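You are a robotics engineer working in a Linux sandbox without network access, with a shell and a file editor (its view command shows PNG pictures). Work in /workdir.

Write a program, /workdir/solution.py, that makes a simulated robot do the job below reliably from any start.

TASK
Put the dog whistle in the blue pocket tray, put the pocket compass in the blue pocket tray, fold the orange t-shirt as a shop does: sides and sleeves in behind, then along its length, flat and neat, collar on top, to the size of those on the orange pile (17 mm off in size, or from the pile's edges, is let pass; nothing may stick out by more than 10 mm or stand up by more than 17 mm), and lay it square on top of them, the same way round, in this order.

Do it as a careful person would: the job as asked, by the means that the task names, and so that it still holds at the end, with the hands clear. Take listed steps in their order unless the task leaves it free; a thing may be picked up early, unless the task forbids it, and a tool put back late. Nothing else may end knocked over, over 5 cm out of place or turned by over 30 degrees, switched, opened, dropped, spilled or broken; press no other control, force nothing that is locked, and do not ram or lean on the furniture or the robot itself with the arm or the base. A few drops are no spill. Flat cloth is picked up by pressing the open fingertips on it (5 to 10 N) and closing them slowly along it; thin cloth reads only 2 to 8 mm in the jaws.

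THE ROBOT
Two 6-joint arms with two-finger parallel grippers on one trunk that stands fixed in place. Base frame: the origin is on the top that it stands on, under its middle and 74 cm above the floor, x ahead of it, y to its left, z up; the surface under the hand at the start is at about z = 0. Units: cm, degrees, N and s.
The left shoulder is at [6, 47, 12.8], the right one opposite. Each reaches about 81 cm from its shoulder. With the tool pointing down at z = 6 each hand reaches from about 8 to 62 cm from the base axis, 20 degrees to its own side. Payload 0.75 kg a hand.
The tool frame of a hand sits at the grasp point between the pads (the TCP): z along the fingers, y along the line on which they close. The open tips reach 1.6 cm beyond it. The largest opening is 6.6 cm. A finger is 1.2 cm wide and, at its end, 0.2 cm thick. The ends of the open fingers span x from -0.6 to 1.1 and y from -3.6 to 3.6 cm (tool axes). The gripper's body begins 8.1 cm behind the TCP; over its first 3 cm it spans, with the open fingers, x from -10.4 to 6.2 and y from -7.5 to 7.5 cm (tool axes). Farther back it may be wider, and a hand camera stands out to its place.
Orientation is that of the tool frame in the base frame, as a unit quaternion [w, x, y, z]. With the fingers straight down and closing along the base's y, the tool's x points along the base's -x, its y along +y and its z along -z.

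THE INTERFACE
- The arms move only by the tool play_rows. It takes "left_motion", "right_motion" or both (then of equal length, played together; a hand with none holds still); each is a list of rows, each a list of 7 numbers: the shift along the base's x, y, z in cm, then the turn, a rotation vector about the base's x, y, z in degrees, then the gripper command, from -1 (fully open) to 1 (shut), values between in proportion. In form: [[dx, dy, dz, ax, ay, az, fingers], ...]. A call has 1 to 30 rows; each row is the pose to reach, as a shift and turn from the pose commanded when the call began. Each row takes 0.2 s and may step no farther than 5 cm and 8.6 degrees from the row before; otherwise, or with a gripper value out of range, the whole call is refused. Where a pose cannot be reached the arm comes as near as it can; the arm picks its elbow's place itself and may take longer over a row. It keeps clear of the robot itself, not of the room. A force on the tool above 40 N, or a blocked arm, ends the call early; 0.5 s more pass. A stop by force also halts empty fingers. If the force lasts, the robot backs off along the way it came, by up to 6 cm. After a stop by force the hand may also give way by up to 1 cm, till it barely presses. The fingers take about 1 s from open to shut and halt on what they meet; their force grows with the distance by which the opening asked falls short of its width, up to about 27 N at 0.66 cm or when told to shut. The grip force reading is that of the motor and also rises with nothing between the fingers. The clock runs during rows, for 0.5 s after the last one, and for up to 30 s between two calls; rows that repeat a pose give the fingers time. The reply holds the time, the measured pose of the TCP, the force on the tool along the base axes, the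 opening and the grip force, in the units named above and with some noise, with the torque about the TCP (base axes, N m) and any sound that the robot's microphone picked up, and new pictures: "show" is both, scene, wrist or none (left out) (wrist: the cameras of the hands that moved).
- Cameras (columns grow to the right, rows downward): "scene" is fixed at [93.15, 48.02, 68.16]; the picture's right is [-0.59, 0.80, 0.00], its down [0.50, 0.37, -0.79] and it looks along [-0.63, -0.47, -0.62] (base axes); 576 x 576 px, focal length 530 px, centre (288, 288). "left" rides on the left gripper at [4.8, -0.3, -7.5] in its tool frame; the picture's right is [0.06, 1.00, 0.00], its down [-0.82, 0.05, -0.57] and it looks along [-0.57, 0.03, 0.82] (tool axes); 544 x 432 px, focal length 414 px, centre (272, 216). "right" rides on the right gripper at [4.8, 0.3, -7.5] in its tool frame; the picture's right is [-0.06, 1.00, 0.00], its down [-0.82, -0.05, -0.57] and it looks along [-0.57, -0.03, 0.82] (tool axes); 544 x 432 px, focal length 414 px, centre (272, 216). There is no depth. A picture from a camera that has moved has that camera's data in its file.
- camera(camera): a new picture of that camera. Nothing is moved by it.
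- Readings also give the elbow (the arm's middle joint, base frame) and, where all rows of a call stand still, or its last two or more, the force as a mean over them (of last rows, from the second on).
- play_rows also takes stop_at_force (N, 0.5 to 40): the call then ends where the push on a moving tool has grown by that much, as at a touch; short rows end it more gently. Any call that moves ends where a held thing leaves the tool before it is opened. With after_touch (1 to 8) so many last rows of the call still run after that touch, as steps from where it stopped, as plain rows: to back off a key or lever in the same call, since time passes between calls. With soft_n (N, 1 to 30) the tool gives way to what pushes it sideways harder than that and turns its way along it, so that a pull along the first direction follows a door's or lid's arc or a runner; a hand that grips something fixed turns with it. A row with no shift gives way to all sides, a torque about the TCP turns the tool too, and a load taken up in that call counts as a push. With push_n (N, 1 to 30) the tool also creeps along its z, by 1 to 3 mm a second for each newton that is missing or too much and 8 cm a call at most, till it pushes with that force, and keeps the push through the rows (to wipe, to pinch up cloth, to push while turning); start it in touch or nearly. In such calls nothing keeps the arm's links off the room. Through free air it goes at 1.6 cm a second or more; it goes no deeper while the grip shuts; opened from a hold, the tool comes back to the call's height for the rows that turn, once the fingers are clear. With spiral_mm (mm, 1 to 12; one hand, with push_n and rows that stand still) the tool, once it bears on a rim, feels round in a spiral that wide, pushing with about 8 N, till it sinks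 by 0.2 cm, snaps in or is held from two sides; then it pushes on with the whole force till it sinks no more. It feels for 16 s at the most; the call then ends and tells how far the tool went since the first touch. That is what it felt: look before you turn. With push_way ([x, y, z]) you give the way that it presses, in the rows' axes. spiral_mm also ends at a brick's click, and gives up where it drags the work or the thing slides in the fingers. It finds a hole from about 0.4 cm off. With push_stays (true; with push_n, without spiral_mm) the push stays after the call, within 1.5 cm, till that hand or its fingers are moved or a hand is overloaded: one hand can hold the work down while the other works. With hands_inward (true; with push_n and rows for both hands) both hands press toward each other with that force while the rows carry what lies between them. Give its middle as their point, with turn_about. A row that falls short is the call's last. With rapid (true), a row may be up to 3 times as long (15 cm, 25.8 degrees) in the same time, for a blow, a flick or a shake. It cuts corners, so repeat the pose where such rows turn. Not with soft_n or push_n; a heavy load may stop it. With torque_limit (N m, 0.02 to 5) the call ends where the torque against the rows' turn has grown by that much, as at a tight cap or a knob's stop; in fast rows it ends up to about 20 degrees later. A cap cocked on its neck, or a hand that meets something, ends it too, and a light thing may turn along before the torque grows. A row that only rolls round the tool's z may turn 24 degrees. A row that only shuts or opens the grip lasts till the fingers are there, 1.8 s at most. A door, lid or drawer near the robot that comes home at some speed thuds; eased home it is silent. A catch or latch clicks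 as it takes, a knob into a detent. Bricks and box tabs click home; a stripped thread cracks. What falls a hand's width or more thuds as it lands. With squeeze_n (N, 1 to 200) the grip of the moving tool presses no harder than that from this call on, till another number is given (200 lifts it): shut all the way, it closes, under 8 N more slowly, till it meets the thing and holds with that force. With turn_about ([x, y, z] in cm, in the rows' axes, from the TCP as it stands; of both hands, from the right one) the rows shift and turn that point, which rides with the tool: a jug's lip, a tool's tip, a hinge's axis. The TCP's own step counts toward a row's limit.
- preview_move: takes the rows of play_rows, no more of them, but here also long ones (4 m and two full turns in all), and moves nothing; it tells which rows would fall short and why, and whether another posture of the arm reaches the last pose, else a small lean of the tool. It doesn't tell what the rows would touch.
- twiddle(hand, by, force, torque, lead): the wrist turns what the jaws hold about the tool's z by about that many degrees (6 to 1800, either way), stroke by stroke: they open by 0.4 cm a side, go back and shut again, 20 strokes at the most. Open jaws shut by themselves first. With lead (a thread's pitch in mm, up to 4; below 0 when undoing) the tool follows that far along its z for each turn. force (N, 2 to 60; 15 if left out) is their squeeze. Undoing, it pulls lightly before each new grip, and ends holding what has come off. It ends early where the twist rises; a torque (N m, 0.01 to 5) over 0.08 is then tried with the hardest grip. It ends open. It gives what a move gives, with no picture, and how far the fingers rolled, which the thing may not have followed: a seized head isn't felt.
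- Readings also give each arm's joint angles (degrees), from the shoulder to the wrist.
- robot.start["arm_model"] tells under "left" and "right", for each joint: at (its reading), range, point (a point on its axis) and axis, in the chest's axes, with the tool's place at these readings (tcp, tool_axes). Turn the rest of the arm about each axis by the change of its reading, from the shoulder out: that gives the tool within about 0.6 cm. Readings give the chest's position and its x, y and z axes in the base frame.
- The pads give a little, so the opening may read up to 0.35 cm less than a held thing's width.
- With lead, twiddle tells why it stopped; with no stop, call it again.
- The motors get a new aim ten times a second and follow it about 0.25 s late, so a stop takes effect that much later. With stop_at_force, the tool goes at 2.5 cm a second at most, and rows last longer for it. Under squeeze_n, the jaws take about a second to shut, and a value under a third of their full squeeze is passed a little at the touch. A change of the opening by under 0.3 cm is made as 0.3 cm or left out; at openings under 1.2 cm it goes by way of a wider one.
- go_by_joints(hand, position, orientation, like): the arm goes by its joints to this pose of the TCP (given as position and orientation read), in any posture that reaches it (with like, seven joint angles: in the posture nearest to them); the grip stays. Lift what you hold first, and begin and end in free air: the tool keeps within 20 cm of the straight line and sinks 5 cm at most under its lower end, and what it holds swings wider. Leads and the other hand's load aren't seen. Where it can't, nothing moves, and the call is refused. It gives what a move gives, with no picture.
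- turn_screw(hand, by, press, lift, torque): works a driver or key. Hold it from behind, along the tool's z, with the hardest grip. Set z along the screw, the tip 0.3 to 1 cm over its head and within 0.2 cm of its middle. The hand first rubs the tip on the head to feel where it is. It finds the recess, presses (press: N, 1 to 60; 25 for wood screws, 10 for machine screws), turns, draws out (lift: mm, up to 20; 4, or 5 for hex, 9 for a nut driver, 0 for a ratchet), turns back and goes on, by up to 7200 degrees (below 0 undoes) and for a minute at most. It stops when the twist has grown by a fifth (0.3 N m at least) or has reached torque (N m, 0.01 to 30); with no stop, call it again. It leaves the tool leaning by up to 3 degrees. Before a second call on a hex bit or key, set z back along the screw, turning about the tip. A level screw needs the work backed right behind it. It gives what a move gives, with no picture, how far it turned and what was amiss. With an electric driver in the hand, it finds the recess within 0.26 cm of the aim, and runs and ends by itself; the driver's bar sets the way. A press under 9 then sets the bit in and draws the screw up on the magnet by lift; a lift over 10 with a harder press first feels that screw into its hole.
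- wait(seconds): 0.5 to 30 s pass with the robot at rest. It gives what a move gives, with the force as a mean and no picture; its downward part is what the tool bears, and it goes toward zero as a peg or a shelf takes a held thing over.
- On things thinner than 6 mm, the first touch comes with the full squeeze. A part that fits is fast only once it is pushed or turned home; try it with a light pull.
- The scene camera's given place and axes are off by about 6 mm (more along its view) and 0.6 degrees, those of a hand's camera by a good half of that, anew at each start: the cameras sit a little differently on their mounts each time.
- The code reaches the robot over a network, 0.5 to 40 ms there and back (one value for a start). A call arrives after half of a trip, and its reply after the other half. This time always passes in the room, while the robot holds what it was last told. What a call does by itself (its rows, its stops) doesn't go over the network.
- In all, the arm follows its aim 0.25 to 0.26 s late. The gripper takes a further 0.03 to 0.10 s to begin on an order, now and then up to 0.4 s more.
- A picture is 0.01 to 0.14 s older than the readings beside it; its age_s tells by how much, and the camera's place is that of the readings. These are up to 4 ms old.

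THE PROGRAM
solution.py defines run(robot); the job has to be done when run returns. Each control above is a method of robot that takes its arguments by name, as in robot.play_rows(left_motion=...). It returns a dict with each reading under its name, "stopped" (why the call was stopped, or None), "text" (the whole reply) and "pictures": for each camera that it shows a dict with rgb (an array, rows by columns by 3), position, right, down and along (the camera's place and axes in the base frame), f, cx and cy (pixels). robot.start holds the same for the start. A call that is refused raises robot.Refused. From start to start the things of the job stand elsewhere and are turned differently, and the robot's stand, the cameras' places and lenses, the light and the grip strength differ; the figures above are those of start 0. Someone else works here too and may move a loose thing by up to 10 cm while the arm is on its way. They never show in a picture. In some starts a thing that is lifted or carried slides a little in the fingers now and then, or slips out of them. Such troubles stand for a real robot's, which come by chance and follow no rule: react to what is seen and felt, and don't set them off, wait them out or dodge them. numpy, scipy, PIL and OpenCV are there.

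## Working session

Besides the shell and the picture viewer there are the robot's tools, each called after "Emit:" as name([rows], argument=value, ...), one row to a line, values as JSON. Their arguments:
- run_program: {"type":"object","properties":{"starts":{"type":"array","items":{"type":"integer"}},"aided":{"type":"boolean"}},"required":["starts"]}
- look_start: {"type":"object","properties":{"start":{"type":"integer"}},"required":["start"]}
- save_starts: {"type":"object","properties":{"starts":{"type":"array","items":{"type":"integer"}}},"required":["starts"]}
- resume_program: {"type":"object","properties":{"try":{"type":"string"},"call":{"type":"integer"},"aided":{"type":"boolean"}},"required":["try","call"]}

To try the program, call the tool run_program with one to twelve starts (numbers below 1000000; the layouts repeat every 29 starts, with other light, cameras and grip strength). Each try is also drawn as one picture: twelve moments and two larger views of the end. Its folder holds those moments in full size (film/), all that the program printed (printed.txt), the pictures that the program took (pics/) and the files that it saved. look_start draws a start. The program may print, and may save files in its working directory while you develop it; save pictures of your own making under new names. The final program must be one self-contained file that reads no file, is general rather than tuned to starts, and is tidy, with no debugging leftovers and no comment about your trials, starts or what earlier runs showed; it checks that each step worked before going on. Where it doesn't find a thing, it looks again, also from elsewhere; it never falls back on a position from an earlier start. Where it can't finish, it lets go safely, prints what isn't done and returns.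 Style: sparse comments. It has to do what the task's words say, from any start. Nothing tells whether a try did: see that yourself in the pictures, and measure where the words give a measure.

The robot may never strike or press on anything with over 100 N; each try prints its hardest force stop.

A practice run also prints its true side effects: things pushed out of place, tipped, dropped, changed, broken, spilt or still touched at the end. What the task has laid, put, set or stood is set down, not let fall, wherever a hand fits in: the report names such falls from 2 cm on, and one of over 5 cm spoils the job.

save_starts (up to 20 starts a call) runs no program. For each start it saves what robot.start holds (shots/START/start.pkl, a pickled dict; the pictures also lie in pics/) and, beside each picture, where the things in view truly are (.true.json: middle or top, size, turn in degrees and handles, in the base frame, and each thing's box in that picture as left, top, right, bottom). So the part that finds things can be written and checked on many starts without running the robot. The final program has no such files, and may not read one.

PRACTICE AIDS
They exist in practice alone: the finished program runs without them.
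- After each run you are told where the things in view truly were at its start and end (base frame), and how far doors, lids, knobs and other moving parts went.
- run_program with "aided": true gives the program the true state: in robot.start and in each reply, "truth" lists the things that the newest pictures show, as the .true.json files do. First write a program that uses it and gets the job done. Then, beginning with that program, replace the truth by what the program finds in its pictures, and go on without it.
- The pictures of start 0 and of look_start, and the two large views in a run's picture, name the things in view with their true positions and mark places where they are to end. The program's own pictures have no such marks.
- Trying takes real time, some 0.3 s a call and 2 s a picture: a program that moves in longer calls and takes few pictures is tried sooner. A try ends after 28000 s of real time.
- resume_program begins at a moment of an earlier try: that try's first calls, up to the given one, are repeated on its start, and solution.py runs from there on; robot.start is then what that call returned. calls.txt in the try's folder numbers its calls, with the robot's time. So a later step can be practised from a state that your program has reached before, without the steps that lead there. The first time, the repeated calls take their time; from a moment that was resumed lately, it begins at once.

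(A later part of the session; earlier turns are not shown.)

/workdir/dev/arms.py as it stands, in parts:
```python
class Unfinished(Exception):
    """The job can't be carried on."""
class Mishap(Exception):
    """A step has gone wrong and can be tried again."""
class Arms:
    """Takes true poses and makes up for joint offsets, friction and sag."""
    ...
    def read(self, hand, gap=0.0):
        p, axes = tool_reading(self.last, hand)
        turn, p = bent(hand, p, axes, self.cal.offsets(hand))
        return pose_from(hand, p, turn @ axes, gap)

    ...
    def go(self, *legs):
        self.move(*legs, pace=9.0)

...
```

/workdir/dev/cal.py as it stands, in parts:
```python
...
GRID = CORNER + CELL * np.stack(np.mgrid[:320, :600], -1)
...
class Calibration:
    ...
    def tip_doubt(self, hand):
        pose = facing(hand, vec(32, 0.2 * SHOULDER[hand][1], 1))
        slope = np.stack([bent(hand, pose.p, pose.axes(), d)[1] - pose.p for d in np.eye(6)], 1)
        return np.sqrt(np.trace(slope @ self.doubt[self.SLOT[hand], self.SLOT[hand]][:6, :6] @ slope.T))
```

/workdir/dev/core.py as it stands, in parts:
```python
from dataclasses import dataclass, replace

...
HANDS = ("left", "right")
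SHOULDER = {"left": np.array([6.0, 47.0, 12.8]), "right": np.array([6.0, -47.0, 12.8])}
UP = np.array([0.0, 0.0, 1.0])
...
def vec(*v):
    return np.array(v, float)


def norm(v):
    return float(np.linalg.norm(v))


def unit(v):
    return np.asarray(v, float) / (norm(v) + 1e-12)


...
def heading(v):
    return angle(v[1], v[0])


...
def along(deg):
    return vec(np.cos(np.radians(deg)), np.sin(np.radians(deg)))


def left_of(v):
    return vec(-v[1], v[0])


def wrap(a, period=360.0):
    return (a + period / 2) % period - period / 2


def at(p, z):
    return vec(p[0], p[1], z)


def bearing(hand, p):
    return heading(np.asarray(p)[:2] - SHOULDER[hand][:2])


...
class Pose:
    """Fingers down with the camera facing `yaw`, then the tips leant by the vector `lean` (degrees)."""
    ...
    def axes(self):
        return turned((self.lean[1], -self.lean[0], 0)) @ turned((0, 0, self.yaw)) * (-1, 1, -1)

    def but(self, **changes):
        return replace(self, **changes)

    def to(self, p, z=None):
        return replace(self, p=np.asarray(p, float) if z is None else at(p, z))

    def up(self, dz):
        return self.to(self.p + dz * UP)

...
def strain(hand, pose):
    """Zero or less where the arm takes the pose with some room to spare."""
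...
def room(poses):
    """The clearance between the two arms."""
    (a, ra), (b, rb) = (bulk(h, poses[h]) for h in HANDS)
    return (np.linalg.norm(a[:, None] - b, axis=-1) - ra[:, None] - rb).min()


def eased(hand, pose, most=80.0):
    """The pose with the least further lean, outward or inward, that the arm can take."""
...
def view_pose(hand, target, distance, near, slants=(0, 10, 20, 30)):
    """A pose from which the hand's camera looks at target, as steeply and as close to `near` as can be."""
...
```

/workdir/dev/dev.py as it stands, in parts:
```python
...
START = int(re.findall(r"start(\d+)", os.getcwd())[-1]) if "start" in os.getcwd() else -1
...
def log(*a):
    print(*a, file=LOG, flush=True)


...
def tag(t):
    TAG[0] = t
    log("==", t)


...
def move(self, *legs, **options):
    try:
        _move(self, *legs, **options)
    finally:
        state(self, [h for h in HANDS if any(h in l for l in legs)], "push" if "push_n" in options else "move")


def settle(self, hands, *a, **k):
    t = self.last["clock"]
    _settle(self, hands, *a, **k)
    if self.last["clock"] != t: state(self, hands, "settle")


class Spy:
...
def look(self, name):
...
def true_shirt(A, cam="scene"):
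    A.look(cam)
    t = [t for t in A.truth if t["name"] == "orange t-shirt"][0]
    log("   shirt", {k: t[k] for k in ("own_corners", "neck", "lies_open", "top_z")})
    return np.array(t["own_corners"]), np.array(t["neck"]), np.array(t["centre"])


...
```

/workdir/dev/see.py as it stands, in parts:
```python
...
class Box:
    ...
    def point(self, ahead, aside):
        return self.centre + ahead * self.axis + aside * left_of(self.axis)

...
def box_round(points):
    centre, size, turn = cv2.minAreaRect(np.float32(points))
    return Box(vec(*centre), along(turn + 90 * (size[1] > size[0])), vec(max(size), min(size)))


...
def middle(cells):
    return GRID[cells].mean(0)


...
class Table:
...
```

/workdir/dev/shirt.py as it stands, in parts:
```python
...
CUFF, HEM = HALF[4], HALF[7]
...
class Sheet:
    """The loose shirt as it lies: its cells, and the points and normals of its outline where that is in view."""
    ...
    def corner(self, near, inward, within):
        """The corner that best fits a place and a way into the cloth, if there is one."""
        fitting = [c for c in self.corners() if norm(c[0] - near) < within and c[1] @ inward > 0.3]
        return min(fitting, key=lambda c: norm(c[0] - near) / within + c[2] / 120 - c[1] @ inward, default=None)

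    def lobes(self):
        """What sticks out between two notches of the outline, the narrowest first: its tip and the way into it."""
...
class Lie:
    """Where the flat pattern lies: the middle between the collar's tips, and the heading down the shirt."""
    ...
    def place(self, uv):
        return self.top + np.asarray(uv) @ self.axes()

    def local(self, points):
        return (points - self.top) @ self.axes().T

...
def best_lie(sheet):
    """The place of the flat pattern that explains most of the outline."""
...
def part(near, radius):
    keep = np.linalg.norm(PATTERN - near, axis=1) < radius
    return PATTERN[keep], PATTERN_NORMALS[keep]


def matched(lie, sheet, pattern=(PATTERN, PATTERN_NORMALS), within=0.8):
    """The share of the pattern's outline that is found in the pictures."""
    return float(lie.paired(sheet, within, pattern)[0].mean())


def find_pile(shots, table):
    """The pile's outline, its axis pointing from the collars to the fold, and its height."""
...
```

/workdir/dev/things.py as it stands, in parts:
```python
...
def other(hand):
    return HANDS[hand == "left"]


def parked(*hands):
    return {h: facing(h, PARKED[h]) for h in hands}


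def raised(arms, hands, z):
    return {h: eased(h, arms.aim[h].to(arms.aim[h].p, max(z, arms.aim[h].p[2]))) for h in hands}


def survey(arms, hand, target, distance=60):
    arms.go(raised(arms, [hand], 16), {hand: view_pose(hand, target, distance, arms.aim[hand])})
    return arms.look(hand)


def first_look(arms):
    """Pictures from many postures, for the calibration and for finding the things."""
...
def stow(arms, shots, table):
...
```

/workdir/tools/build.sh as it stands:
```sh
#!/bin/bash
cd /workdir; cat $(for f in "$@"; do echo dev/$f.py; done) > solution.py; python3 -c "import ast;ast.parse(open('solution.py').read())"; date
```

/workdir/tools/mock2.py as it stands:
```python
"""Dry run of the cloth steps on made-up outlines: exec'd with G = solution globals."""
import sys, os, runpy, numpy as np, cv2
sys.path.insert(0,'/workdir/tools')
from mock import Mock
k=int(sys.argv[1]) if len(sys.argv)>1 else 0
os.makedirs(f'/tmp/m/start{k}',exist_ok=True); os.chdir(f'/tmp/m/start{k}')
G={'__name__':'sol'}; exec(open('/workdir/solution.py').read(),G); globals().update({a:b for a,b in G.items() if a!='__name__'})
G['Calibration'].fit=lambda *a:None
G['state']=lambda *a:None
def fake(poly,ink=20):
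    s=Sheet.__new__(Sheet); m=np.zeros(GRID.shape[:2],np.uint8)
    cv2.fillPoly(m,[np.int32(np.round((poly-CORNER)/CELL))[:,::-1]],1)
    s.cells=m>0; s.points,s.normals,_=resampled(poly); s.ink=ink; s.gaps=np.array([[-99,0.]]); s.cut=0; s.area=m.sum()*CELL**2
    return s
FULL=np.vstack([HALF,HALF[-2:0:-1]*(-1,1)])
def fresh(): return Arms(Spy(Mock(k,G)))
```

```bash
cd /workdir; cp dev/cloth.py dev/cloth_old.py; cp dev/fold.py dev/fold_old.py
cat > dev/cloth.py <<'EOF'


TIPS = 1.6


@dataclass(frozen=True)
class Grip:
    """A pinch at the cloth's edge: one fingertip stands on the table, the other `depth` inside the edge."""
    edge: np.ndarray
    inward: np.ndarray
    depth: float = 2.5
    skew: float = 60.0

    def gap(self):
        return self.depth + 1.0

    def spot(self):
        return self.edge + (self.depth - self.gap() / 2) * self.inward

    def held(self, pose):
        """Where the piece of cloth lay that ends up at the fingertips."""
        closing = left_of(along(pose.yaw))
        return self.spot() + self.gap() / 2 * closing * np.sign(closing @ self.inward)


def tips_of(pose):
    return pose.p + TIPS * pose.axes()[:, 2]


def pinch_choices(hand, grip, then):
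    """Poses with both fingertips on the table, with their costs; the hand can also turn on by `then` degrees."""
    spot, b, found = grip.spot(), bearing(hand, grip.spot()), []
    for skew in np.arange(-grip.skew, grip.skew + 1, 10):
        for flip in (90, 270):
            yaw = b + wrap(heading(grip.inward) + flip + skew - b)
            for lean in range(-30, 49, 6):
                pose = Pose(at(spot, 0), yaw, lean * along(yaw), grip.gap())
                pose = pose.to(at(spot, 0.01 * abs(lean)) - TIPS * pose.axes()[:, 2])
                if strain(hand, pose) <= 2:
                    cost = max(0, strain(hand, pose)) + (skew / 25) ** 2 + (lean / 25) ** 2 + 0.005 * abs(yaw - b)
                    found.append((cost + 0.2 * max(0, abs(yaw + then - b) - 130), pose))
    return sorted(found, key=lambda f: f[0])[:40]


def pinch_poses(grips, then=0.0):
    """The best poses for one or two grips, or None where they can't be taken."""
    for choice in sorted(product(*(pinch_choices(h, g, then) for h, g in grips.items())), key=lambda c: sum(f[0] for f in c)):
        poses = {h: f[1] for h, f in zip(grips, choice)}
        if len(poses) == 1 or min(room(poses), room({h: above(h, q, 9) for h, q in poses.items()})) > 2:
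            return poses
    return None


def above(hand, pose, height):
    return eased(hand, pose.up(height))


def pinch(arms, poses):
    """Presses the open fingertips on the cloth and closes them."""
    if poses is None:
        raise Mishap("the cloth is out of reach")
    idle = [h for h in HANDS if h not in poses and arms.aim[h].gap > 0]
    arms.go(raised(arms, [*poses, *idle], 14), parked(*idle, *(h for h in poses if len(poses) > 1 and arms.aim[h].p[2] > 33)) or {},
            {h: above(h, q, 9) for h, q in poses.items()}, {**{h: q.up(2.8) for h, q in poses.items()}, "pace": 3.5})
    arms.settle(poses, 0.35, (1, 1, 0))
    arms.move({h: q.up(0.1) for h, q in poses.items()}, {**poses, "rows": 3}, {h: q.but(gap=0) for h, q in poses.items()},
              push_n=6, push_way=[0, 0, -1])
    check_hold(arms, poses)


def check_hold(arms, hands):
    if min(arms.gap(h) for h in hands) < 0.05:
        raise Mishap("a hand has no cloth in it")


def tipped(hand, tips, yaw, lean=(0.0, 0.0), gap=0.0):
    """The pose that has the fingertips at a point; the hand leans away from the trunk, and as far as it must to reach."""
    toward = -unit(tips[:2])
    lean = vec(*lean) + toward * max(0, 6 * (16.5 - norm(tips[:2])) - vec(*lean) @ toward) * (norm(tips[:2]) < 21)
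    pose = Pose(tips + TIPS * UP, yaw, lean, gap)
    pose = eased(hand, pose.to(tips - TIPS * pose.axes()[:, 2]))
    return pose.to(tips - TIPS * pose.axes()[:, 2])


def guided(arms, tracks, turn=0.0, leans=None):
    """Legs that take the fingertips along their tracks while the hands turn and change over to the given leans."""
    legs, count = [], len(next(iter(tracks.values())))
    for i in range(count):
        t = (i + 1) / count
        legs.append({h: tipped(h, track[i], arms.aim[h].yaw + t * turn, (1 - t) * arms.aim[h].lean + t * vec(*(leans or {}).get(h, (0, 0))))
                     for h, track in tracks.items()})
    return legs


def abreast(middles, across, span):
    """Tracks for both hands, `span` apart on either side of a middle track."""
    across = np.broadcast_to(across, (len(middles), 2))
    return {h: [p + at(side * span / 2 * a, 0) for p, a in zip(middles, across)] for h, side in zip(HANDS, (1, -1))}


def let_go(arms, ways, stroke=2.5):
    """Opens each hand a little while it strokes on along its way, and lifts it."""
    def leg(on, up, gap):
        return {h: tipped(h, tips_of(arms.aim[h]) + at(on * way, up), arms.aim[h].yaw, arms.aim[h].lean, gap) for h, way in ways.items()}
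    arms.move(leg(0.2 * stroke, 0, 1.8), {**leg(stroke, 0.6, 2.0), "rows": 2}, leg(stroke, 9, 2.0))


def hoist(arms, middle, across, span, lean=0.0):
    """Lifts the cloth between the hands till it hangs below `middle`, with the line between them along `across`."""
    left, right = (tips_of(arms.aim[h]) for h in HANDS)
    start, turn = (left + right) / 2, wrap(heading(across) - heading(left - right))
    steps = np.linspace(0, 1, 6)[1:]
    middles = [at(start + t * (middle - start), start[2] + t ** 0.7 * (middle - start)[2]) for t in steps]
    widths = [(1 - t) * norm(left - right) / span + t for t in steps]
    tracks = abreast(middles, [w * along(heading(left - right) + t * turn) for t, w in zip(steps, widths)], span)
    arms.move(*guided(arms, tracks, turn, {"left": -lean * across, "right": lean * across}), pace=4.4)
    check_hold(arms, HANDS)


ARC = ((1, 1), (0.83, 0.9), (0.64, 0.75), (0.42, 0.55), (0.22, 0.35), (0.08, 0.16), (0, 0))


def sweep(end, way, height, travel):
    """Points of a track that comes down to `end` from `height` above it and `travel` before it."""
    return [end + at(-back * travel * way, up * height) for back, up in ARC]


def give_up_hold(arms):
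    """Lowers whatever is held to the table's middle and lets it go."""
    held = [h for h in HANDS if arms.aim[h].gap == 0 and arms.gap(h) > 0.05 and arms.aim[h].p[2] > 6]
    for h in HANDS:
        if h not in held:
            arms.move({h: arms.aim[h].but(gap=4)}, {h: raised(arms, [h], 14)[h].but(gap=4)})
            arms.go(parked(h))
    if held:
        tips = {h: tips_of(arms.aim[h]) for h in held}
        shift = vec(28, 10) - np.mean(list(tips.values()), 0)[:2]
        arms.move(*[{h: tipped(h, at(p[:2] + shift, z or p[2]), arms.aim[h].yaw, arms.aim[h].lean) for h, p in tips.items()} for z in (None, 2.5)])
        let_go(arms, {h: vec(0, 0) for h in held})


@dataclass(frozen=True)
class Site:
    pile: Box
    front: float
    right: float


def free_side(pile, tray):
    """The least y at which cloth lies clear of the pile and the tray."""
    return max(box.point(*(box.size / 2 * (a, b)))[1] for box in (pile, tray) for a in (-1, 1) for b in (-1, 1))


def look_over(arms, site, centre, distance=64):
    """The loose shirt, seen from above and again wherever a finger or the picture's edge cuts it off."""
    shots = []
    for hand in ("left", "right", "left"):
        hand = hand if centre[1] < 20 else "left"
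        arms.go(raised(arms, HANDS, 12), {**parked(other(hand)), hand: view_pose(hand, centre, distance, arms.aim[hand])})
        shots.append(arms.look(hand))
        sheet = Sheet(shots, site.pile)
        if sheet.area > 100 and sheet.cut < 1.5:
            break
        centre = np.median(sheet.gaps, 0) if sheet.area > 100 else vec(32, 30 - 20 * len(shots))
        distance = 50
    if sheet.area < 100:
        raise Unfinished("the t-shirt is not to be seen")
    return sheet


def lay_crosswise(arms, site, span):
    """Hangs the shirt up between the hands and lays it down trailing, toward the trunk."""
    track = sweep(vec(17, max(site.right + 5, -12) + span / 2, 1), vec(-1, 0), 35, 39)
    hoist(arms, track[0], vec(0, 1), span)
    arms.move(*guided(arms, abreast(track[1:], vec(0, 1), span)), pace=4.4)
    check_hold(arms, HANDS)
    let_go(arms, {"left": vec(0, 1), "right": vec(0, -1)})


def shake_out(arms, site, end):
    """Trails the shirt from one end, takes the far tip as well and lays it down stretched between the two."""
    pinch(arms, pinch_poses({"left": Grip(*end[:2], 3.2)}))
    goal = vec(min(34, site.front - 20), 52, 2.5)
    track = sweep(goal, vec(0, 1), 51, 56)
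    start = tips_of(arms.aim["left"])
    arms.move(*guided(arms, {"left": [at(0.7 * start + 0.3 * track[0], 30), *track]}), pace=4.4)
    tag('bundle')
    bundle = Sheet([survey(arms, "right", vec(goal[0], 14), 56)], site.pile)
    check_hold(arms, ["left"])
    tips = bundle.corners() if bundle.area > 50 else []
    if not tips:
        raise Mishap("the far tip is not to be seen")
    tip, inward, _ = max(tips, key=lambda c: norm(c[0] - goal[:2]))
    pinch(arms, pinch_poses({"right": Grip(tip, inward, 2.8)}))
    lay_crosswise(arms, site, min(45, norm(tip - goal[:2]) + 4))


def cuff_of(sheet, lie, side, within=8):
    across, down = lie.axes() * [[side], [1]]
    return sheet.corner(lie.place(CUFF * (side, 1)), -across, within)


def hem_of(sheet, lie, side, within=6):
    across, down = lie.axes() * [[side], [1]]
    return sheet.corner(lie.place(HEM * (side, 1)), -unit(across + down), within)


def by_hand(corners, depth=2.5):
    """Grips for two corners, the left hand taking the one that lies nearer to it."""
    if any(c is None for c in corners):
        return None
    corners = sorted(corners, key=lambda c: norm(c[0] - SHOULDER["left"][:2]) - norm(c[0] - SHOULDER["right"][:2]))
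    return {h: Grip(*c[:2], depth) for h, c in zip(HANDS, corners)}


def turn_needed(grips):
    return wrap(90 - heading(grips["left"].edge - grips["right"].edge))


def lay_by_cuffs(arms, site, sheet, lie):
    grips = by_hand([cuff_of(sheet, lie, side, 9) for side in (1, -1)], 2.8)
    poses = grips and norm(grips["left"].edge - grips["right"].edge) > 36 and pinch_poses(grips, turn_needed(grips))
    if poses:
        pinch(arms, poses)
        lay_crosswise(arms, site, 45)
    return bool(poses)


def flat_hem(sheet, lie):
    """Grips for the hem's corners, if the lower body lies flat."""
    grips = by_hand([hem_of(sheet, lie, side, 8) for side in (1, -1)])
    if grips and matched(lie, sheet, part(vec(0, 43), 20)) > 0.55 and 27 < norm(grips["left"].edge - grips["right"].edge) < 35:
        return grips
    return None


def lay_by_hem(arms, site, grips, variant=0):
    """Lifts the shirt by its hem, swings it out and lays it down on its other face, the hem by the trunk."""
    pinch(arms, pinch_poses(grips, turn_needed(grips)))
    y, span = max(6, site.right + 24), (28.5, 29.5)[variant // 3 % 2]
    x0, x1 = ((38, 50), (44, 56), (57, 57))[variant % 3]
    hoist(arms, vec(x0, y, 47), vec(0, 1), span)
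    tag('hang'); arms.look('scene')
    track = [vec(x, y, 47) for x in np.linspace(x0, x1, 4)[1:]] + [vec(x1, y, 43.5)] + sweep(vec(12.5, y, 0.8), vec(-1, 0), 38.5, x1 - 14)
    arms.move(*guided(arms, abreast(track, vec(0, 1), span)), pace=4.8)
    check_hold(arms, HANDS)
    let_go(arms, {"left": unit(vec(-1, 1)), "right": unit(vec(-1, -1))}, 2.0)
EOF
cat > dev/fold.py <<'EOF'


def page_turn(start, end, rise=0.7, count=8):
    """A track over a fold line, low enough not to lift what stays on the table."""
    height = rise * norm((end - start)[:2]) / 2 + 0.6
    return [start + (end - start) * (1 - np.cos(a)) / 2 + height * np.sin(a) * UP for a in np.linspace(0, np.pi, count + 1)[1:]]


def fold_over(arms, poses, ends, way, leans=None):
    pinch(arms, poses)
    legs = guided(arms, {h: page_turn(tips_of(arms.aim[h]), end) for h, end in ends.items()}, leans=leans)
    arms.move(*legs[:5], pace=3.2)
    tag('hang'); arms.look('scene')
    arms.move(*legs[5:], pace=3.2)
    arms.settle(poses, 0.5, (1, 1, 0))
    check_hold(arms, poses)
    let_go(arms, {h: way for h in poses}, 1.5)


def fold_side(arms, sheet, lie, side, half, both=True):
    """Folds one side with its sleeve over the back."""
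    cuff, hem = cuff_of(sheet, lie, side, 10), hem_of(sheet, lie, side)
    if cuff is None or hem is None:
        raise Mishap("the side does not lie flat")
    across, down = lie.axes() * [[side], [1]]
    own = HANDS[int(across[1] < 0)]
    grips = {own: Grip(*cuff[:2]), other(own): Grip(*hem[:2])}
    homes = {own: lie.place(CUFF * (side, 1)), other(own): hem[0]}

    def end(name, pose):
        held = grips[name].held(pose) - grips[name].edge + homes[name]
        return at(held - 2 * ((held - lie.top) @ across - half) * across, 1.0)

    poses = both and pinch_poses(grips)
    if poses:
        fold_over(arms, poses, {h: end(h, q) for h, q in poses.items()}, -across)
        return
    for name in grips:
        poses = pinch_poses({own: grips[name]})
        fold_over(arms, poses, {own: end(name, poses[own])}, -across)
        break


def strip_of(sheet, down):
    """The box round the cloth, with its axis near `down`."""
    box = box_round(GRID[sheet.cells])
    if abs(box.axis @ down) < 0.7:
        box = Box(box.centre, left_of(box.axis), box.size[::-1])
    return replace(box, axis=box.axis * np.sign(box.axis @ down))


def fold_length(arms, sheet, strip, short=1.0):
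    """Folds the hem up to the shoulders."""
    down = strip.axis
    corners = [sheet.corner(strip.point(strip.size[0] / 2, side * strip.size[1] / 2), -unit(down + side * left_of(down)), 6) for side in (1, -1)]
    grips = by_hand(corners, 3.0)
    poses = grips and pinch_poses(grips)
    if not poses:
        raise Mishap("the hem is out of reach")
    top = strip.point(-strip.size[0] / 2, 0)
    ends = {}
    for h, grip in grips.items():
        held = grip.held(poses[h])
        ends[h] = at(held + ((top - held) @ down + short + (grip.edge - held) @ down) * down, 1.8)
    fold_over(arms, poses, ends, -down, {"left": 18 * left_of(down), "right": -18 * left_of(down)})


def lay_on_pile(arms, sheet, packet, pile, inset=6.0, depth=3.0):
    """Takes all layers by the shoulders, and lays the packet over on to the pile."""
    down = packet.axis
    grips, cloth = {}, packet.local(GRID[sheet.cells])
    for h, side in zip(HANDS, (-1, 1)):
        top = cloth[np.abs(cloth[:, 1] - side * inset) < 1, 0].min()
        inward = unit(down - 0.8 * side * left_of(down))
        grips[h] = Grip(packet.point(top + depth, side * inset) - depth / (inward @ down) * inward, inward, depth / (inward @ down), 20)
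    across = left_of(pile.axis)
    poses = pinch_poses(grips, wrap(heading(across) - heading(-left_of(down))))
    pinch(arms, poses)
    held = [packet.local(grips[h].held(poses[h])) for h in HANDS]
    ahead, aside = np.mean(held, 0)
    span, hang = norm(held[0] - held[1]) + 0.5, packet.size[0] / 2 - ahead
    track = sweep(at(pile.point(ahead, -aside), 4.2 + 1.2), -pile.axis, hang + 1.5, hang + 2.5)
    start = np.mean([tips_of(arms.aim[h]) for h in HANDS], 0)
    hoist(arms, at(start[:2] + 0.8 * hang * down, hang + 7), -left_of(down), span, 22)
    hoist(arms, track[0], across, span, 22)
    tag('hang'); arms.look('scene')
    leans = {"left": -22 * across + 20 * pile.axis, "right": 22 * across + 20 * pile.axis}
    arms.move(*guided(arms, abreast(track[1:], across, span), leans=leans), pace=3.2)
    arms.settle(HANDS, 0.5, (1, 1, 0))
    check_hold(arms, HANDS)
    let_go(arms, {h: -pile.axis for h in HANDS}, 3.5)
EOF
sed -i 's/^from dataclasses import dataclass, replace$/from dataclasses import dataclass, replace\nfrom itertools import product/' dev/core.py
cat > dev/e12.py <<'EOF'


def see(A, site, name, centre, distance=64):
    tag(name)
    sheet = look_over(A, site, centre, distance)
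    true_shirt(A)
    return sheet


def flatten(A, site, centre):
    rng, cuffs = np.random.default_rng(1), 0
    for attempt in range(6):
        sheet = see(A, site, f'flat{attempt}', centre, 64 if attempt else 46)
        lie = best_lie(sheet)
        log('* area', round(sheet.area), 'cut', round(sheet.cut), 'ink', round(sheet.ink), 'lie', lie.top, round(lie.turn), 'match', round(matched(lie, sheet), 2), 't', A.last['clock'])
        centre = vec(32, 12)
        try:
            hem = attempt and flat_hem(sheet, lie)
            if hem and abs(wrap(lie.turn)) < 60 and sheet.ink > 2.5:
                log('* hem lay', START % 6)
                lay_by_hem(A, site, hem, START % 6)
                return
            if cuffs < 2 and not hem and matched(lie, sheet) > 0.33 and lay_by_cuffs(A, site, sheet, lie):
                log('* cuffs')
                cuffs += 1
                continue
            cuffs = 0
            ends = sheet.lobes()[:1] if attempt == 0 else [c for c in (cuff_of(sheet, lie, s) for s in (1, -1)) if c is not None and matched(lie, sheet) > 0.33]
            ends = [e for e in ends if pinch_poses({'left': Grip(*e[:2])})] or [e for e in sheet.corners() if pinch_poses({'left': Grip(*e[:2])})]
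            end = min(ends, key=lambda e: e[0][1]) if hem else ends[rng.integers(len(ends))]
            log('* shake', end[0])
            shake_out(A, site, end)
        except Mishap as e:
            log('* MISHAP', e)
            give_up_hold(A)
    raise Unfinished('not flat')


def folding(A, site, pile):
    sheet = see(A, site, 'spread', vec(33, 8))
    lie = best_lie(sheet)
    log('* spread', round(sheet.area), 'ink', round(sheet.ink), 'lie', lie.top, round(lie.turn), 'match', round(matched(lie, sheet), 2))
    if abs(wrap(lie.turn - 180)) > 25:
        return
    for n, side in enumerate((-1, 1)):
        fold_side(A, sheet, lie, side, 9.3)
        sheet = see(A, site, f'side{n}', vec(33, 8))
    strip = strip_of(sheet, lie.axes()[1])
    log('* strip', strip, sheet.area)
    fold_length(A, sheet, strip)
    sheet = see(A, site, 'packet', strip.point(-10, 0), 46)
    packet = strip_of(sheet, strip.axis)
    log('* packet', packet, sheet.area)
    lay_on_pile(A, sheet, packet, pile)
    tag('piled')
    A.go(raised(A, HANDS, 16), parked(*HANDS))
    survey(A, 'right', pile.centre, 45)
    true_shirt(A)


def trial(robot):
    A = Arms(Spy(robot))
    tag('cal')
    shots = first_look(A)
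    log('errors', A.cal.errors, np.round([A.cal.tip_doubt(h) for h in HANDS], 2))
    table = Table(shots)
    pile = find_pile(shots, table)
    pile = replace(pile, axis=pile.axis * np.sign(pile.axis[0]))
    tag('stow')
    tray = stow(A, shots, table)
    site = Site(pile, table.edge, free_side(pile, tray))
    log('*', site)
    flatten(A, site, middle(Sheet([s for s in shots if s.cam.p[2] > 35], pile).cells))
    folding(A, site, pile)
EOF
tools/build.sh core cal arms see things shirt cloth fold dev e12
cat > /tmp/t15.py <<'EOF'
exec(open('/workdir/tools/mock2.py').read())
import traceback
pile=Box(vec(28,-30),along(5),vec(22.9,18.9)); site=Site(pile,61.5,-15.)
_mv=G['_move']
def spy(self,*legs,**o):
    t=self.last['clock']; _mv(self,*legs,**o)
    if 'push_n' in o or len(legs)>4 or any(q.gap==0 for q in self.aim.values()): print(f"    {self.last['clock']-t:.1f}s",*[f"{h[0]} {tips_of(q)} yaw {q.yaw:.0f} lean {q.lean.round()}" for h,q in self.aim.items()],'room',round(room(self.aim),1))
G['_move']=spy
def tryit(name,f):
    print('---',name)
    A.go(raised(A,HANDS,12),{**parked('right'),'left':view_pose('left',vec(32,10),64,A.aim['left'])})
    try: r=f()
    except Exception: print(traceback.format_exc()[-500:])
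A=fresh(); A.go(parked(*HANDS))
lie=Lie(vec(43,29),220); sh=fake(lie.place(FULL)); l=best_lie(sh)
tryit('cuffs',lambda:print(lay_by_cuffs(A,site,sh,l)))
lie=Lie(vec(5,12),0); sh=fake(lie.place(FULL)); l=best_lie(sh)
for v in (0,2): tryit('hem',lambda:lay_by_hem(A,site,flat_hem(sh,l),v))
lie=Lie(vec(54,9),180); sh=fake(lie.place(FULL)); l=best_lie(sh)
for s in (-1,1): tryit('side',lambda:fold_side(A,sh,l,s,9.3))
P=np.array([(0,1.3),(3,1),(5.4,0),(9.45,2.3),(9.45,43),(-9.45,43),(-9.45,2.3),(-5.4,0),(-3,1)])
sh=fake(lie.place(P))
tryit('length',lambda:fold_length(A,sh,strip_of(sh,vec(-1,0))))
P[:,1]=np.minimum(P[:,1],22.9); sh=fake(lie.place(P))
tryit('pile',lambda:lay_on_pile(A,sh,strip_of(sh,vec(-1,0)),pile))
tryit('shake',lambda:shake_out(A,site,(vec(52,28),vec(-1,0))))
EOF
export OMP_NUM_THREADS=1; timeout 500 python /tmp/t15.py 0 2>&1 | grep -v '^   shot\|^==' | cut -c1-200 | head -70
```

```text
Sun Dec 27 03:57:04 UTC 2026
--- cuffs
    1.5s l [18.  39.3 -0.7] yaw 29 lean [0. 0.] r [48.5  2.3  0.1] yaw 49 lean [16. 18.] room 32.2
   strain left 3 [48.3 36.9 33.7] [ 59.  23.  36.   1. 119. -11.]
   strain left 3 [49.  36.7 34.6] [ 59.  22.  35.   1. 117. -10.]
   strain left 3 [49.7 36.6 35.6] [ 59.  21.  35.   1. 114.  -9.]
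    4.3s l [56. 35. 36.] yaw -11 lean [31. -7.] r [ 56. -10.  36.] yaw 9 lean [45. 33.] room 36.5
    3.5s l [17. 35.  1.] yaw -11 lean [0. 0.] r [ 17. -10.   1.] yaw 9 lean [0. 0.] room 28.1
True
--- hem
    1.5s l [47.4 26.7 -0.1] yaw -45 lean [ 0. -0.] r [47.6 -2.7 -0.4] yaw 46 lean [8. 9.] room 12.6
    3.7s l [38.  23.2 47. ] yaw -46 lean [ 31. -23.] r [38.  -5.2 47. ] yaw 46 lean [36. 48.] room 25.4
    5.1s l [12.5 23.2  0.8] yaw -46 lean [0. 0.] r [12.5 -5.2  0.8] yaw 46 lean [-16.   7.] room 11.4
--- hem
    1.5s l [47.4 26.7 -0.3] yaw -45 lean [ 0. -0.] r [47.6 -2.6 -0.3] yaw 46 lean [8. 9.] room 12.6
   strain right 4 [55.6 -6.9 48.6] [59. 26. 34. -3. 42. -5.]
    3.9s l [57.  23.2 47. ] yaw -46 lean [ 60. -28.] r [57.  -5.2 47. ] yaw 46 lean [60. 49.] room 25.1
    5.3s l [12.5 23.2  0.8] yaw -46 lean [0. 0.] r [12.5 -5.2  0.8] yaw 46 lean [-16.   7.] room 11.4
--- side
    1.5s l [11.7 -6.  -0.1] yaw -46 lean [-8.  9.] r [ 41.4 -15.1  -0.6] yaw 10 lean [0. 0.] room 11.4
    2.7s l [12.5  0.9  4.5] yaw -46 lean [-24.   2.] r [41.2  4.4 10.2] yaw 10 lean [11. 17.] room 6.0
    1.7s l [12.9  4.1  1. ] yaw -46 lean [-17.  -5.] r [41.  13.1  1. ] yaw 10 lean [18. 31.] room 4.2
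--- side
    1.5s l [41.4 32.9 -0.5] yaw -12 lean [ 0. -0.] r [11.8 24.1  0.2] yaw 65 lean [18. 38.] room 17.1
    2.5s l [41.1 13.5 10.2] yaw -12 lean [0. 0.] r [12.8 16.6  4.8] yaw 65 lean [ 7. 18.] room 13.3
    1.7s l [41.   4.8  1. ] yaw -12 lean [0. 0.] r [13.2 13.3  1. ] yaw 65 lean [ 1. 10.] room 8.7
--- length
    1.5s l [12.1 17.6 -0.6] yaw -136 lean [-0. -0.] r [11.8  0.3 -0.2] yaw 137 lean [-18.  16.] room 3.8
    3.5s l [38.9 16.7 14.2] yaw -136 lean [ -0. -11.] r [38.9  1.4 14.4] yaw 137 lean [-5. 19.] room 4.3
    1.9s l [50.9 16.3  1.8] yaw -136 lean [ -0. -18.] r [51.   1.9  1.8] yaw 137 lean [ 8. 27.] room 6.9
--- pile
    1.5s l [52.9 16.5 -0.3] yaw -51 lean [ 0. -0.] r [52.9  1.5  0.1] yaw 51 lean [19. 23.] room 2.4
    2.9s l [36.9 15.3 27. ] yaw -51 lean [  0. -22.] r [36.9  2.8 27. ] yaw 51 lean [ 6. 32.] room 6.3
   strain left 12 [ 40.9 -21.1  27.9] [ 59.  49.  41. -97.   7.  76.]
    3.5s l [ 41.4 -22.6  26.9] yaw -46 lean [ 34. -84.] r [ 42.5 -35.   26.9] yaw 56 lean [-2. 22.] room 11.2
    3.3s l [ 19.  -24.5   5.4] yaw -46 lean [ 26. -44.] r [ 20.1 -37.    5.4] yaw 56 lean [10. 18.] room 9.0
--- shake
   strain left 6 [ 14.8 -13.6  26. ] [ 60.  40.  30.  19.  82. -72.]
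   strain left 8 [14.9 -9.  28.8] [ 60.  40.  21.  16.  99. -83.]
   strain left 12 [14.8 -7.2 30.5] [ 54.  14.  67.  17.  61. -96.]
   strain left 12 [14.8 -5.3 32.3] [  47.    1.   90.   25.   34. -111.]
   strain left 8 [14.7 -3.4 34.1] [  41.   -7.  106.   77.   14. -168.]
    1.5s l [51.  27.7 -0.7] yaw -90 lean [ 0. -0.] r [ 24.  -40.   30.4] yaw 21 lean [0. 0.] room 60.1
    9.0s l [34.  52.   2.5] yaw -90 lean [0. 0.] r [ 24.  -40.   30.4] yaw 21 lean [0. 0.] room 76.5
    2.3s l [34.  52.   2.5] yaw -90 lean [0. 0.] r [27.4  0.5 43.2] yaw -86 lean [ 7. 50.] room 45.4
Traceback (most recent call last):
  File "/tmp/t15.py", line 12, in tryit
    try: r=f()
           ~^^
  File "/tmp/t15.py", line 26, in <lambda>
    tryit('shake',lambda:shake_out(A,site,(vec(52,28),vec(-1,0))))
                         ~~~~~~~~~^^^^^^^^^^^^^^^^^^^^^^^^^^^^^^^
  File "<string>", line 1073, in shake_out
  File "<string>", line 940, in pinch
sol.Mishap: the cloth is out of reach
```

Emit:
run_program(starts=[0,5,6,9,10,11,16,21,22,25,26], aided=true)

```text
start 0: the program ran to its end; ended at 353 s after 169 calls; force stops 0; side effects: none; picture: runs/013_start0/film.png
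truly, at the start (base frame, cm): dog whistle middle [50.6, -10.0, 0.9], turned -24.0 degrees; blue pocket tray top [51.2, -25.1, 0.4], turned 71.0 degrees; pocket compass middle [43.4, 0.5, 0.9], turned -152.0 degrees; orange t-shirt middle [43.9, 33.8, 2.2], its own corners (two of the hem, then the upper outer ends) [[48.2, 31.9, 0.1], [44.6, 35.2, 2.2], [52.4, 27.4, 0.3], [46.9, 41.3, 0.1]], the middle of its top edge [34.1, 25.8, 0.4], 24% lying open; folded orange t-shirt middle [24.2, -27.4, 3.1], turned 77.0 degrees; folded orange t-shirt middle [23.3, -27.3, 1.0], turned 75.0 degrees; pocket tray middle [51.2, -25.1, 1.4], turned 71.0 degrees
truly, at the end (base frame, cm): dog whistle middle [50.0, -27.8, 1.3], turned -6.0 degrees; blue pocket tray top [50.5, -24.8, 0.4], turned 71.0 degrees; pocket compass middle [51.7, -21.3, 1.3], turned -173.0 degrees; orange t-shirt middle [26.3, 10.3, 0.5], its own corners (two of the hem, then the upper outer ends) [[48.6, -3.6, 0.2], [47.8, 26.1, 1.2], [15.7, 33.8, 1.4], [16.8, -13.9, 1.5]], the middle of its top edge [9.8, 10.0, 0.2], 89% lying open; folded orange t-shirt middle [24.5, -28.0, 3.1], turned 78.0 degrees; folded orange t-shirt middle [23.4, -27.5, 1.0], turned 75.0 degrees; pocket tray middle [50.5, -24.8, 1.4], turned 71.0 degrees
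EXC <run_path>.Unfinished: not flat

start 5: the program ran to its end; ended at 280 s after 144 calls; force stops 0; side effects: none; picture: runs/013_start5/film.png
truly, at the start (base frame, cm): dog whistle middle [41.4, -6.8, 0.9], turned 159.0 degrees; blue pocket tray top [51.0, -23.0, 0.4], turned 57.0 degrees; pocket compass middle [47.0, 5.7, 0.9], turned 15.0 degrees; orange t-shirt middle [43.4, 36.5, 2.2], its own corners (two of the hem, then the upper outer ends) [[46.8, 33.4, 0.1], [44.5, 37.7, 2.2], [49.3, 27.6, 0.3], [48.7, 42.6, 0.1]], the middle of its top edge [31.5, 32.3, 0.4], 24% lying open; folded orange t-shirt middle [24.8, -27.7, 3.1], turned 75.0 degrees; pocket tray middle [51.0, -23.0, 1.4], turned 57.0 degrees; folded orange t-shirt middle [23.9, -27.7, 1.0], turned 72.0 degrees
truly, at the end (base frame, cm): dog whistle middle [48.6, -25.6, 1.3], turned 178.0 degrees; blue pocket tray top [50.9, -23.0, 0.4], turned 57.0 degrees; pocket compass middle [52.2, -20.4, 1.3], turned -23.0 degrees; orange t-shirt middle [24.8, 12.7, 0.7], its own corners (two of the hem, then the upper outer ends) [[17.6, -11.5, 1.1], [20.7, 3.9, 0.1], [15.4, 36.1, 1.1], [45.4, 2.6, 1.1]], the middle of its top edge [37.1, 26.4, 0.2], 70% lying open; folded orange t-shirt middle [24.8, -27.7, 3.1], turned 75.0 degrees; folded orange t-shirt middle [23.9, -27.7, 1.0], turned 72.0 degrees
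EXC <run_path>.Unfinished: not flat

start 6: the program ran to its end; ended at 270 s after 130 calls; force stops 0; side effects: youth tee is still touched; picture: runs/013_start6/film.png
truly, at the start (base frame, cm): dog whistle middle [43.5, 3.5, 0.9], turned 128.0 degrees; blue pocket tray top [46.1, -23.2, 0.4], turned 100.0 degrees; pocket compass middle [51.3, 3.5, 0.9], turned 173.0 degrees; orange t-shirt middle [44.0, 38.2, 2.2], its own corners (two of the hem, then the upper outer ends) [[47.1, 34.8, 0.1], [45.2, 39.2, 2.2], [49.2, 28.8, 0.3], [49.8, 43.8, 0.1]], the middle of its top edge [31.8, 34.8, 0.4], 24% lying open; pocket tray middle [46.1, -23.2, 1.4], turned 100.0 degrees; folded orange t-shirt middle [23.9, -28.1, 3.1], turned 70.0 degrees; folded orange t-shirt middle [23.0, -28.4, 1.0], turned 68.0 degrees
truly, at the end (base frame, cm): dog whistle middle [46.1, -27.0, 1.3], turned -47.0 degrees; blue pocket tray top [46.2, -23.2, 0.4], turned 100.0 degrees; pocket compass middle [45.3, -19.9, 1.3], turned -180.0 degrees; orange t-shirt middle [25.5, 14.9, 0.6], its own corners (two of the hem, then the upper outer ends) [[16.7, -10.7, 1.1], [29.3, 9.4, 0.1], [14.0, 39.8, 1.4], [45.6, 3.7, 1.5]], the middle of its top edge [37.3, 28.5, 0.2], 72% lying open; folded orange t-shirt middle [23.9, -28.1, 3.1], turned 70.0 degrees; folded orange t-shirt middle [23.0, -28.4, 1.0], turned 68.0 degrees; pocket tray middle [46.2, -23.2, 1.4], turned 100.0 degrees
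EXC <run_path>.Mishap: an arm was stopped

start 9: the program ran to its end; ended at 110 s after 72 calls; force stops 0; side effects: none; picture: runs/013_start9/film.png
truly, at the start (base frame, cm): dog whistle middle [44.2, -8.6, 0.9], turned 98.0 degrees; blue pocket tray top [49.6, -25.1, 0.4], turned 113.0 degrees; pocket compass middle [24.8, 3.0, 0.9], turned 167.0 degrees; orange t-shirt middle [33.4, 36.7, 2.2], its own corners (two of the hem, then the upper outer ends) [[36.5, 33.2, 0.1], [34.6, 37.7, 2.2], [38.5, 27.3, 0.3], [39.2, 42.3, 0.1]], the middle of its top edge [21.2, 33.4, 0.4], 24% lying open; folded orange t-shirt middle [23.0, -27.2, 3.1], turned 72.0 degrees; folded orange t-shirt middle [22.1, -27.4, 1.0], turned 70.0 degrees; pocket tray middle [49.6, -25.1, 1.4], turned 113.0 degrees
truly, at the end (base frame, cm): dog whistle middle [51.2, -27.9, 1.3], turned 39.0 degrees; blue pocket tray top [49.6, -25.1, 0.4], turned 113.0 degrees; pocket compass middle [48.0, -21.8, 1.3], turned 89.0 degrees; orange t-shirt middle [33.4, 36.7, 2.2], its own corners (two of the hem, then the upper outer ends) [[36.5, 33.2, 0.1], [34.6, 37.7, 2.2], [38.5, 27.3, 0.3], [39.2, 42.3, 0.1]], the middle of its top edge [21.2, 33.4, 0.4], 24% lying open
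EXC <run_path>.Unfinished: the tray is not to be seen

start 10: the program ran to its end; ended at 307 s after 160 calls; force stops 0; side effects: none; picture: runs/013_start10/film.png
truly, at the start (base frame, cm): dog whistle middle [48.5, -10.3, 0.9], turned 80.0 degrees; blue pocket tray top [49.0, -30.8, 0.4], turned 106.0 degrees; pocket compass middle [25.9, -6.6, 0.9], turned 35.0 degrees; orange t-shirt middle [33.2, 35.2, 2.2], its own corners (two of the hem, then the upper outer ends) [[37.1, 32.7, 0.1], [34.0, 36.6, 2.2], [40.6, 27.5, 0.3], [37.3, 42.2, 0.1]], the middle of its top edge [22.3, 28.8, 0.4], 23% lying open; folded orange t-shirt middle [24.0, -28.4, 3.1], turned 79.0 degrees; folded orange t-shirt middle [23.0, -28.2, 1.0], turned 76.0 degrees; pocket tray middle [49.0, -30.8, 1.4], turned 106.0 degrees
truly, at the end (base frame, cm): dog whistle middle [49.9, -34.5, 1.3], turned -20.0 degrees; blue pocket tray top [49.0, -30.8, 0.4], turned 106.0 degrees; pocket compass middle [48.3, -27.6, 1.3], turned -96.0 degrees; orange t-shirt middle [24.3, 12.8, 0.7], its own corners (two of the hem, then the upper outer ends) [[16.2, -13.7, 1.2], [27.4, 5.5, 1.0], [14.9, 34.3, 1.3], [45.2, 2.6, 0.6]], the middle of its top edge [35.0, 26.1, 0.2], 66% lying open; folded orange t-shirt middle [24.0, -28.4, 3.1], turned 79.0 degrees; folded orange t-shirt middle [23.0, -28.2, 1.0], turned 76.0 degrees; pocket tray middle [49.0, -30.8, 1.4], turned 106.0 degrees
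EXC <run_path>.Unfinished: not flat

start 11: the program ran to its end; ended at 213 s after 124 calls; force stops 0; side effects: none; picture: runs/013_start11/film.png
truly, at the start (base frame, cm): dog whistle middle [46.1, -6.5, 0.9], turned 118.0 degrees; blue pocket tray top [49.3, -26.6, 0.4], turned 106.0 degrees; pocket compass middle [35.6, 3.6, 0.9], turned -170.0 degrees; orange t-shirt middle [36.6, 30.8, 2.2], its own corners (two of the hem, then the upper outer ends) [[40.8, 29.0, 0.1], [37.1, 32.3, 2.2], [45.2, 24.6, 0.3], [39.4, 38.4, 0.1]], the middle of its top edge [26.9, 22.6, 0.4], 24% lying open; folded orange t-shirt middle [27.7, -24.9, 3.1], turned 102.0 degrees; folded orange t-shirt middle [26.7, -26.1, 1.0], turned 100.0 degrees; pocket tray middle [49.3, -26.6, 1.4], turned 106.0 degrees
truly, at the end (base frame, cm): dog whistle middle [50.0, -29.7, 1.3], turned -154.0 degrees; blue pocket tray top [49.3, -26.6, 0.4], turned 106.0 degrees; pocket compass middle [48.4, -23.3, 1.3], turned 170.0 degrees; orange t-shirt middle [27.0, 14.3, 0.8], its own corners (two of the hem, then the upper outer ends) [[16.6, -9.1, 1.6], [36.8, 10.6, 1.4], [16.2, 36.0, 2.0], [45.9, 2.9, 0.9]], the middle of its top edge [36.8, 27.6, 0.9], 61% lying open; folded orange t-shirt middle [27.7, -24.9, 3.1], turned 102.0 degrees; folded orange t-shirt middle [26.7, -26.1, 1.0], turned 100.0 degrees; pocket tray middle [49.3, -26.6, 1.4], turned 106.0 degrees
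EXC <run_path>.Unfinished: not flat

start 16: the program ran to its end; ended at 215 s after 110 calls; force stops 0; side effects: youth tee is still touched; picture: runs/013_start16/film.png
truly, at the start (base frame, cm): dog whistle middle [40.7, -12.6, 0.9], turned -43.0 degrees; blue pocket tray top [49.5, -31.9, 0.4], turned 78.0 degrees; pocket compass middle [26.5, 2.8, 0.9], turned -57.0 degrees; orange t-shirt middle [44.4, 37.9, 2.2], its own corners (two of the hem, then the upper outer ends) [[48.6, 35.9, 0.1], [45.1, 39.4, 2.2], [52.7, 31.2, 0.3], [47.7, 45.3, 0.1]], the middle of its top edge [34.3, 30.3, 0.4], 24% lying open; folded orange t-shirt middle [22.0, -25.6, 3.1], turned 86.0 degrees; folded orange t-shirt middle [21.0, -25.5, 1.0], turned 83.0 degrees; pocket tray middle [49.5, -31.9, 1.4], turned 78.0 degrees
truly, at the end (base frame, cm): dog whistle middle [48.9, -35.2, 1.3], turned -5.0 degrees; blue pocket tray top [49.5, -31.9, 0.4], turned 78.0 degrees; pocket compass middle [50.5, -28.5, 1.3], turned -75.0 degrees; orange t-shirt middle [26.0, 13.0, 0.8], its own corners (two of the hem, then the upper outer ends) [[31.3, 7.7, 0.7], [15.3, -11.3, 0.2], [41.7, 0.3, 0.8], [17.7, 34.2, 2.3]], the middle of its top edge [37.7, 25.4, 0.2], 68% lying open; folded orange t-shirt middle [22.0, -25.6, 3.1], turned 86.0 degrees; folded orange t-shirt middle [21.0, -25.5, 1.0], turned 83.0 degrees; pocket tray middle [49.5, -31.9, 1.4], turned 78.0 degrees
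EXC <run_path>.Mishap: an arm was stopped

start 21: the program ran to its end; ended at 308 s after 152 calls; force stops 0; side effects: none; picture: runs/013_start21/film.png
truly, at the start (base frame, cm): dog whistle middle [31.5, -5.3, 0.9], turned -116.0 degrees; blue pocket tray top [51.6, -28.5, 0.4], turned 73.0 degrees; pocket compass middle [48.3, 11.0, 0.9], turned 47.0 degrees; orange t-shirt middle [38.0, 36.8, 2.2], its own corners (two of the hem, then the upper outer ends) [[42.1, 34.7, 0.1], [38.7, 38.3, 2.2], [46.1, 29.9, 0.3], [41.4, 44.2, 0.1]], the middle of its top edge [27.7, 29.4, 0.4], 24% lying open; folded orange t-shirt middle [31.1, -27.0, 3.1], turned 93.0 degrees; folded orange t-shirt middle [30.0, -27.6, 1.0], turned 91.0 degrees; pocket tray middle [51.6, -28.5, 1.4], turned 73.0 degrees
truly, at the end (base frame, cm): dog whistle middle [49.8, -31.2, 1.3], turned -177.0 degrees; blue pocket tray top [51.1, -28.1, 0.4], turned 73.0 degrees; pocket compass middle [51.6, -25.4, 1.3], turned 24.0 degrees; orange t-shirt middle [22.1, 11.3, 0.7], its own corners (two of the hem, then the upper outer ends) [[26.6, 6.9, 0.2], [11.2, -13.9, 1.5], [41.7, -0.9, 0.6], [15.2, 32.5, 3.4]], the middle of its top edge [34.3, 23.6, 0.2], 69% lying open; folded orange t-shirt middle [31.1, -27.0, 3.1], turned 93.0 degrees; folded orange t-shirt middle [30.0, -27.6, 1.0], turned 91.0 degrees; pocket tray middle [51.1, -28.1, 1.4], turned 73.0 degrees
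EXC <run_path>.Unfinished: not flat

start 22: the program ran to its end; ended at 296 s after 154 calls; force stops 0; side effects: none; picture: runs/013_start22/film.png
truly, at the start (base frame, cm): dog whistle middle [50.6, 2.1, 0.9], turned 96.0 degrees; blue pocket tray top [51.2, -29.9, 0.4], turned 88.0 degrees; pocket compass middle [43.5, -2.5, 0.9], turned 146.0 degrees; orange t-shirt middle [39.4, 28.1, 2.2], its own corners (two of the hem, then the upper outer ends) [[43.1, 25.4, 0.1], [40.3, 29.4, 2.2], [46.5, 20.1, 0.3], [43.8, 34.9, 0.1]], the middle of its top edge [28.2, 22.1, 0.4], 24% lying open; folded orange t-shirt middle [30.1, -26.9, 3.1], turned 103.0 degrees; folded orange t-shirt middle [29.0, -28.1, 1.0], turned 100.0 degrees; pocket tray middle [51.2, -29.9, 1.4], turned 88.0 degrees
truly, at the end (base frame, cm): dog whistle middle [51.5, -33.6, 1.3], turned 14.0 degrees; blue pocket tray top [51.5, -30.5, 0.4], turned 88.0 degrees; pocket compass middle [51.6, -27.1, 1.3], turned 116.0 degrees; orange t-shirt middle [23.8, 13.4, 0.7], its own corners (two of the hem, then the upper outer ends) [[14.4, -12.3, 0.2], [26.2, 9.1, 0.2], [14.6, 33.5, 3.7], [41.8, 0.9, 0.3]], the middle of its top edge [35.9, 25.4, 0.2], 68% lying open; folded orange t-shirt middle [30.1, -26.9, 3.1], turned 103.0 degrees; folded orange t-shirt middle [29.0, -28.1, 1.0], turned 100.0 degrees; pocket tray middle [51.5, -30.5, 1.4], turned 88.0 degrees
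EXC <run_path>.Unfinished: not flat

start 25: the program ran to its end; ended at 342 s after 186 calls; force stops 0; side effects: none; picture: runs/013_start25/film.png
truly, at the start (base frame, cm): dog whistle middle [46.9, -4.9, 0.9], turned 84.0 degrees; blue pocket tray top [52.1, -32.1, 0.4], turned 89.0 degrees; pocket compass middle [34.8, 9.4, 0.9], turned 146.0 degrees; orange t-shirt middle [34.7, 35.2, 2.2], its own corners (two of the hem, then the upper outer ends) [[38.3, 32.3, 0.1], [35.7, 36.4, 2.2], [41.1, 26.7, 0.3], [39.6, 41.6, 0.1]], the middle of its top edge [23.1, 30.1, 0.4], 24% lying open; folded orange t-shirt middle [29.8, -26.2, 3.1], turned 103.0 degrees; folded orange t-shirt middle [28.8, -27.4, 1.0], turned 100.0 degrees; pocket tray middle [52.1, -32.1, 1.4], turned 89.0 degrees
truly, at the end (base frame, cm): dog whistle middle [52.0, -35.3, 1.3], turned 13.0 degrees; blue pocket tray top [52.1, -32.1, 0.4], turned 89.0 degrees; pocket compass middle [52.2, -29.3, 1.3], turned 133.0 degrees; orange t-shirt middle [25.2, 13.9, 0.6], its own corners (two of the hem, then the upper outer ends) [[29.1, 9.2, 0.2], [16.1, -12.0, 0.7], [45.2, 2.1, 0.5], [14.3, 38.0, 1.8]], the middle of its top edge [37.1, 26.8, 0.2], 74% lying open; folded orange t-shirt middle [29.8, -26.2, 3.1], turned 103.0 degrees; folded orange t-shirt middle [28.8, -27.4, 1.0], turned 100.0 degrees; pocket tray middle [52.1, -32.1, 1.4], turned 89.0 degrees
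EXC <run_path>.Mishap: an arm was stopped

start 26: the program ran to its end; ended at 342 s after 177 calls; force stops 0; side effects: none; picture: runs/013_start26/film.png
truly, at the start (base frame, cm): dog whistle middle [54.9, -11.5, 0.9], turned 106.0 degrees; blue pocket tray top [51.5, -28.7, 0.4], turned 99.0 degrees; pocket compass middle [41.0, 1.8, 0.9], turned 126.0 degrees; orange t-shirt middle [38.0, 42.4, 2.2], its own corners (two of the hem, then the upper outer ends) [[42.2, 40.6, 0.1], [38.5, 43.9, 2.2], [46.6, 36.1, 0.3], [40.8, 50.0, 0.1]], the middle of its top edge [28.3, 34.2, 0.4], 24% lying open; folded orange t-shirt middle [28.7, -23.6, 3.1], turned 87.0 degrees; folded orange t-shirt middle [27.7, -23.7, 1.0], turned 85.0 degrees; pocket tray middle [51.5, -28.7, 1.4], turned 99.0 degrees
truly, at the end (base frame, cm): dog whistle middle [52.4, -32.8, 1.3], turned -33.0 degrees; blue pocket tray top [51.5, -28.7, 0.4], turned 99.0 degrees; pocket compass middle [51.3, -25.6, 1.3], turned 126.0 degrees; orange t-shirt middle [28.6, 14.6, 0.6], its own corners (two of the hem, then the upper outer ends) [[17.1, -10.3, 0.6], [37.5, 9.3, 1.0], [18.4, 36.2, 1.9], [49.0, 4.3, 0.7]], the middle of its top edge [38.5, 28.3, 0.2], 67% lying open; folded orange t-shirt middle [28.7, -23.6, 3.1], turned 87.0 degrees; folded orange t-shirt middle [27.7, -23.7, 1.0], turned 85.0 degrees; pocket tray middle [51.5, -28.7, 1.4], turned 99.0 degrees
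EXC <run_path>.Unfinished: not flat
```

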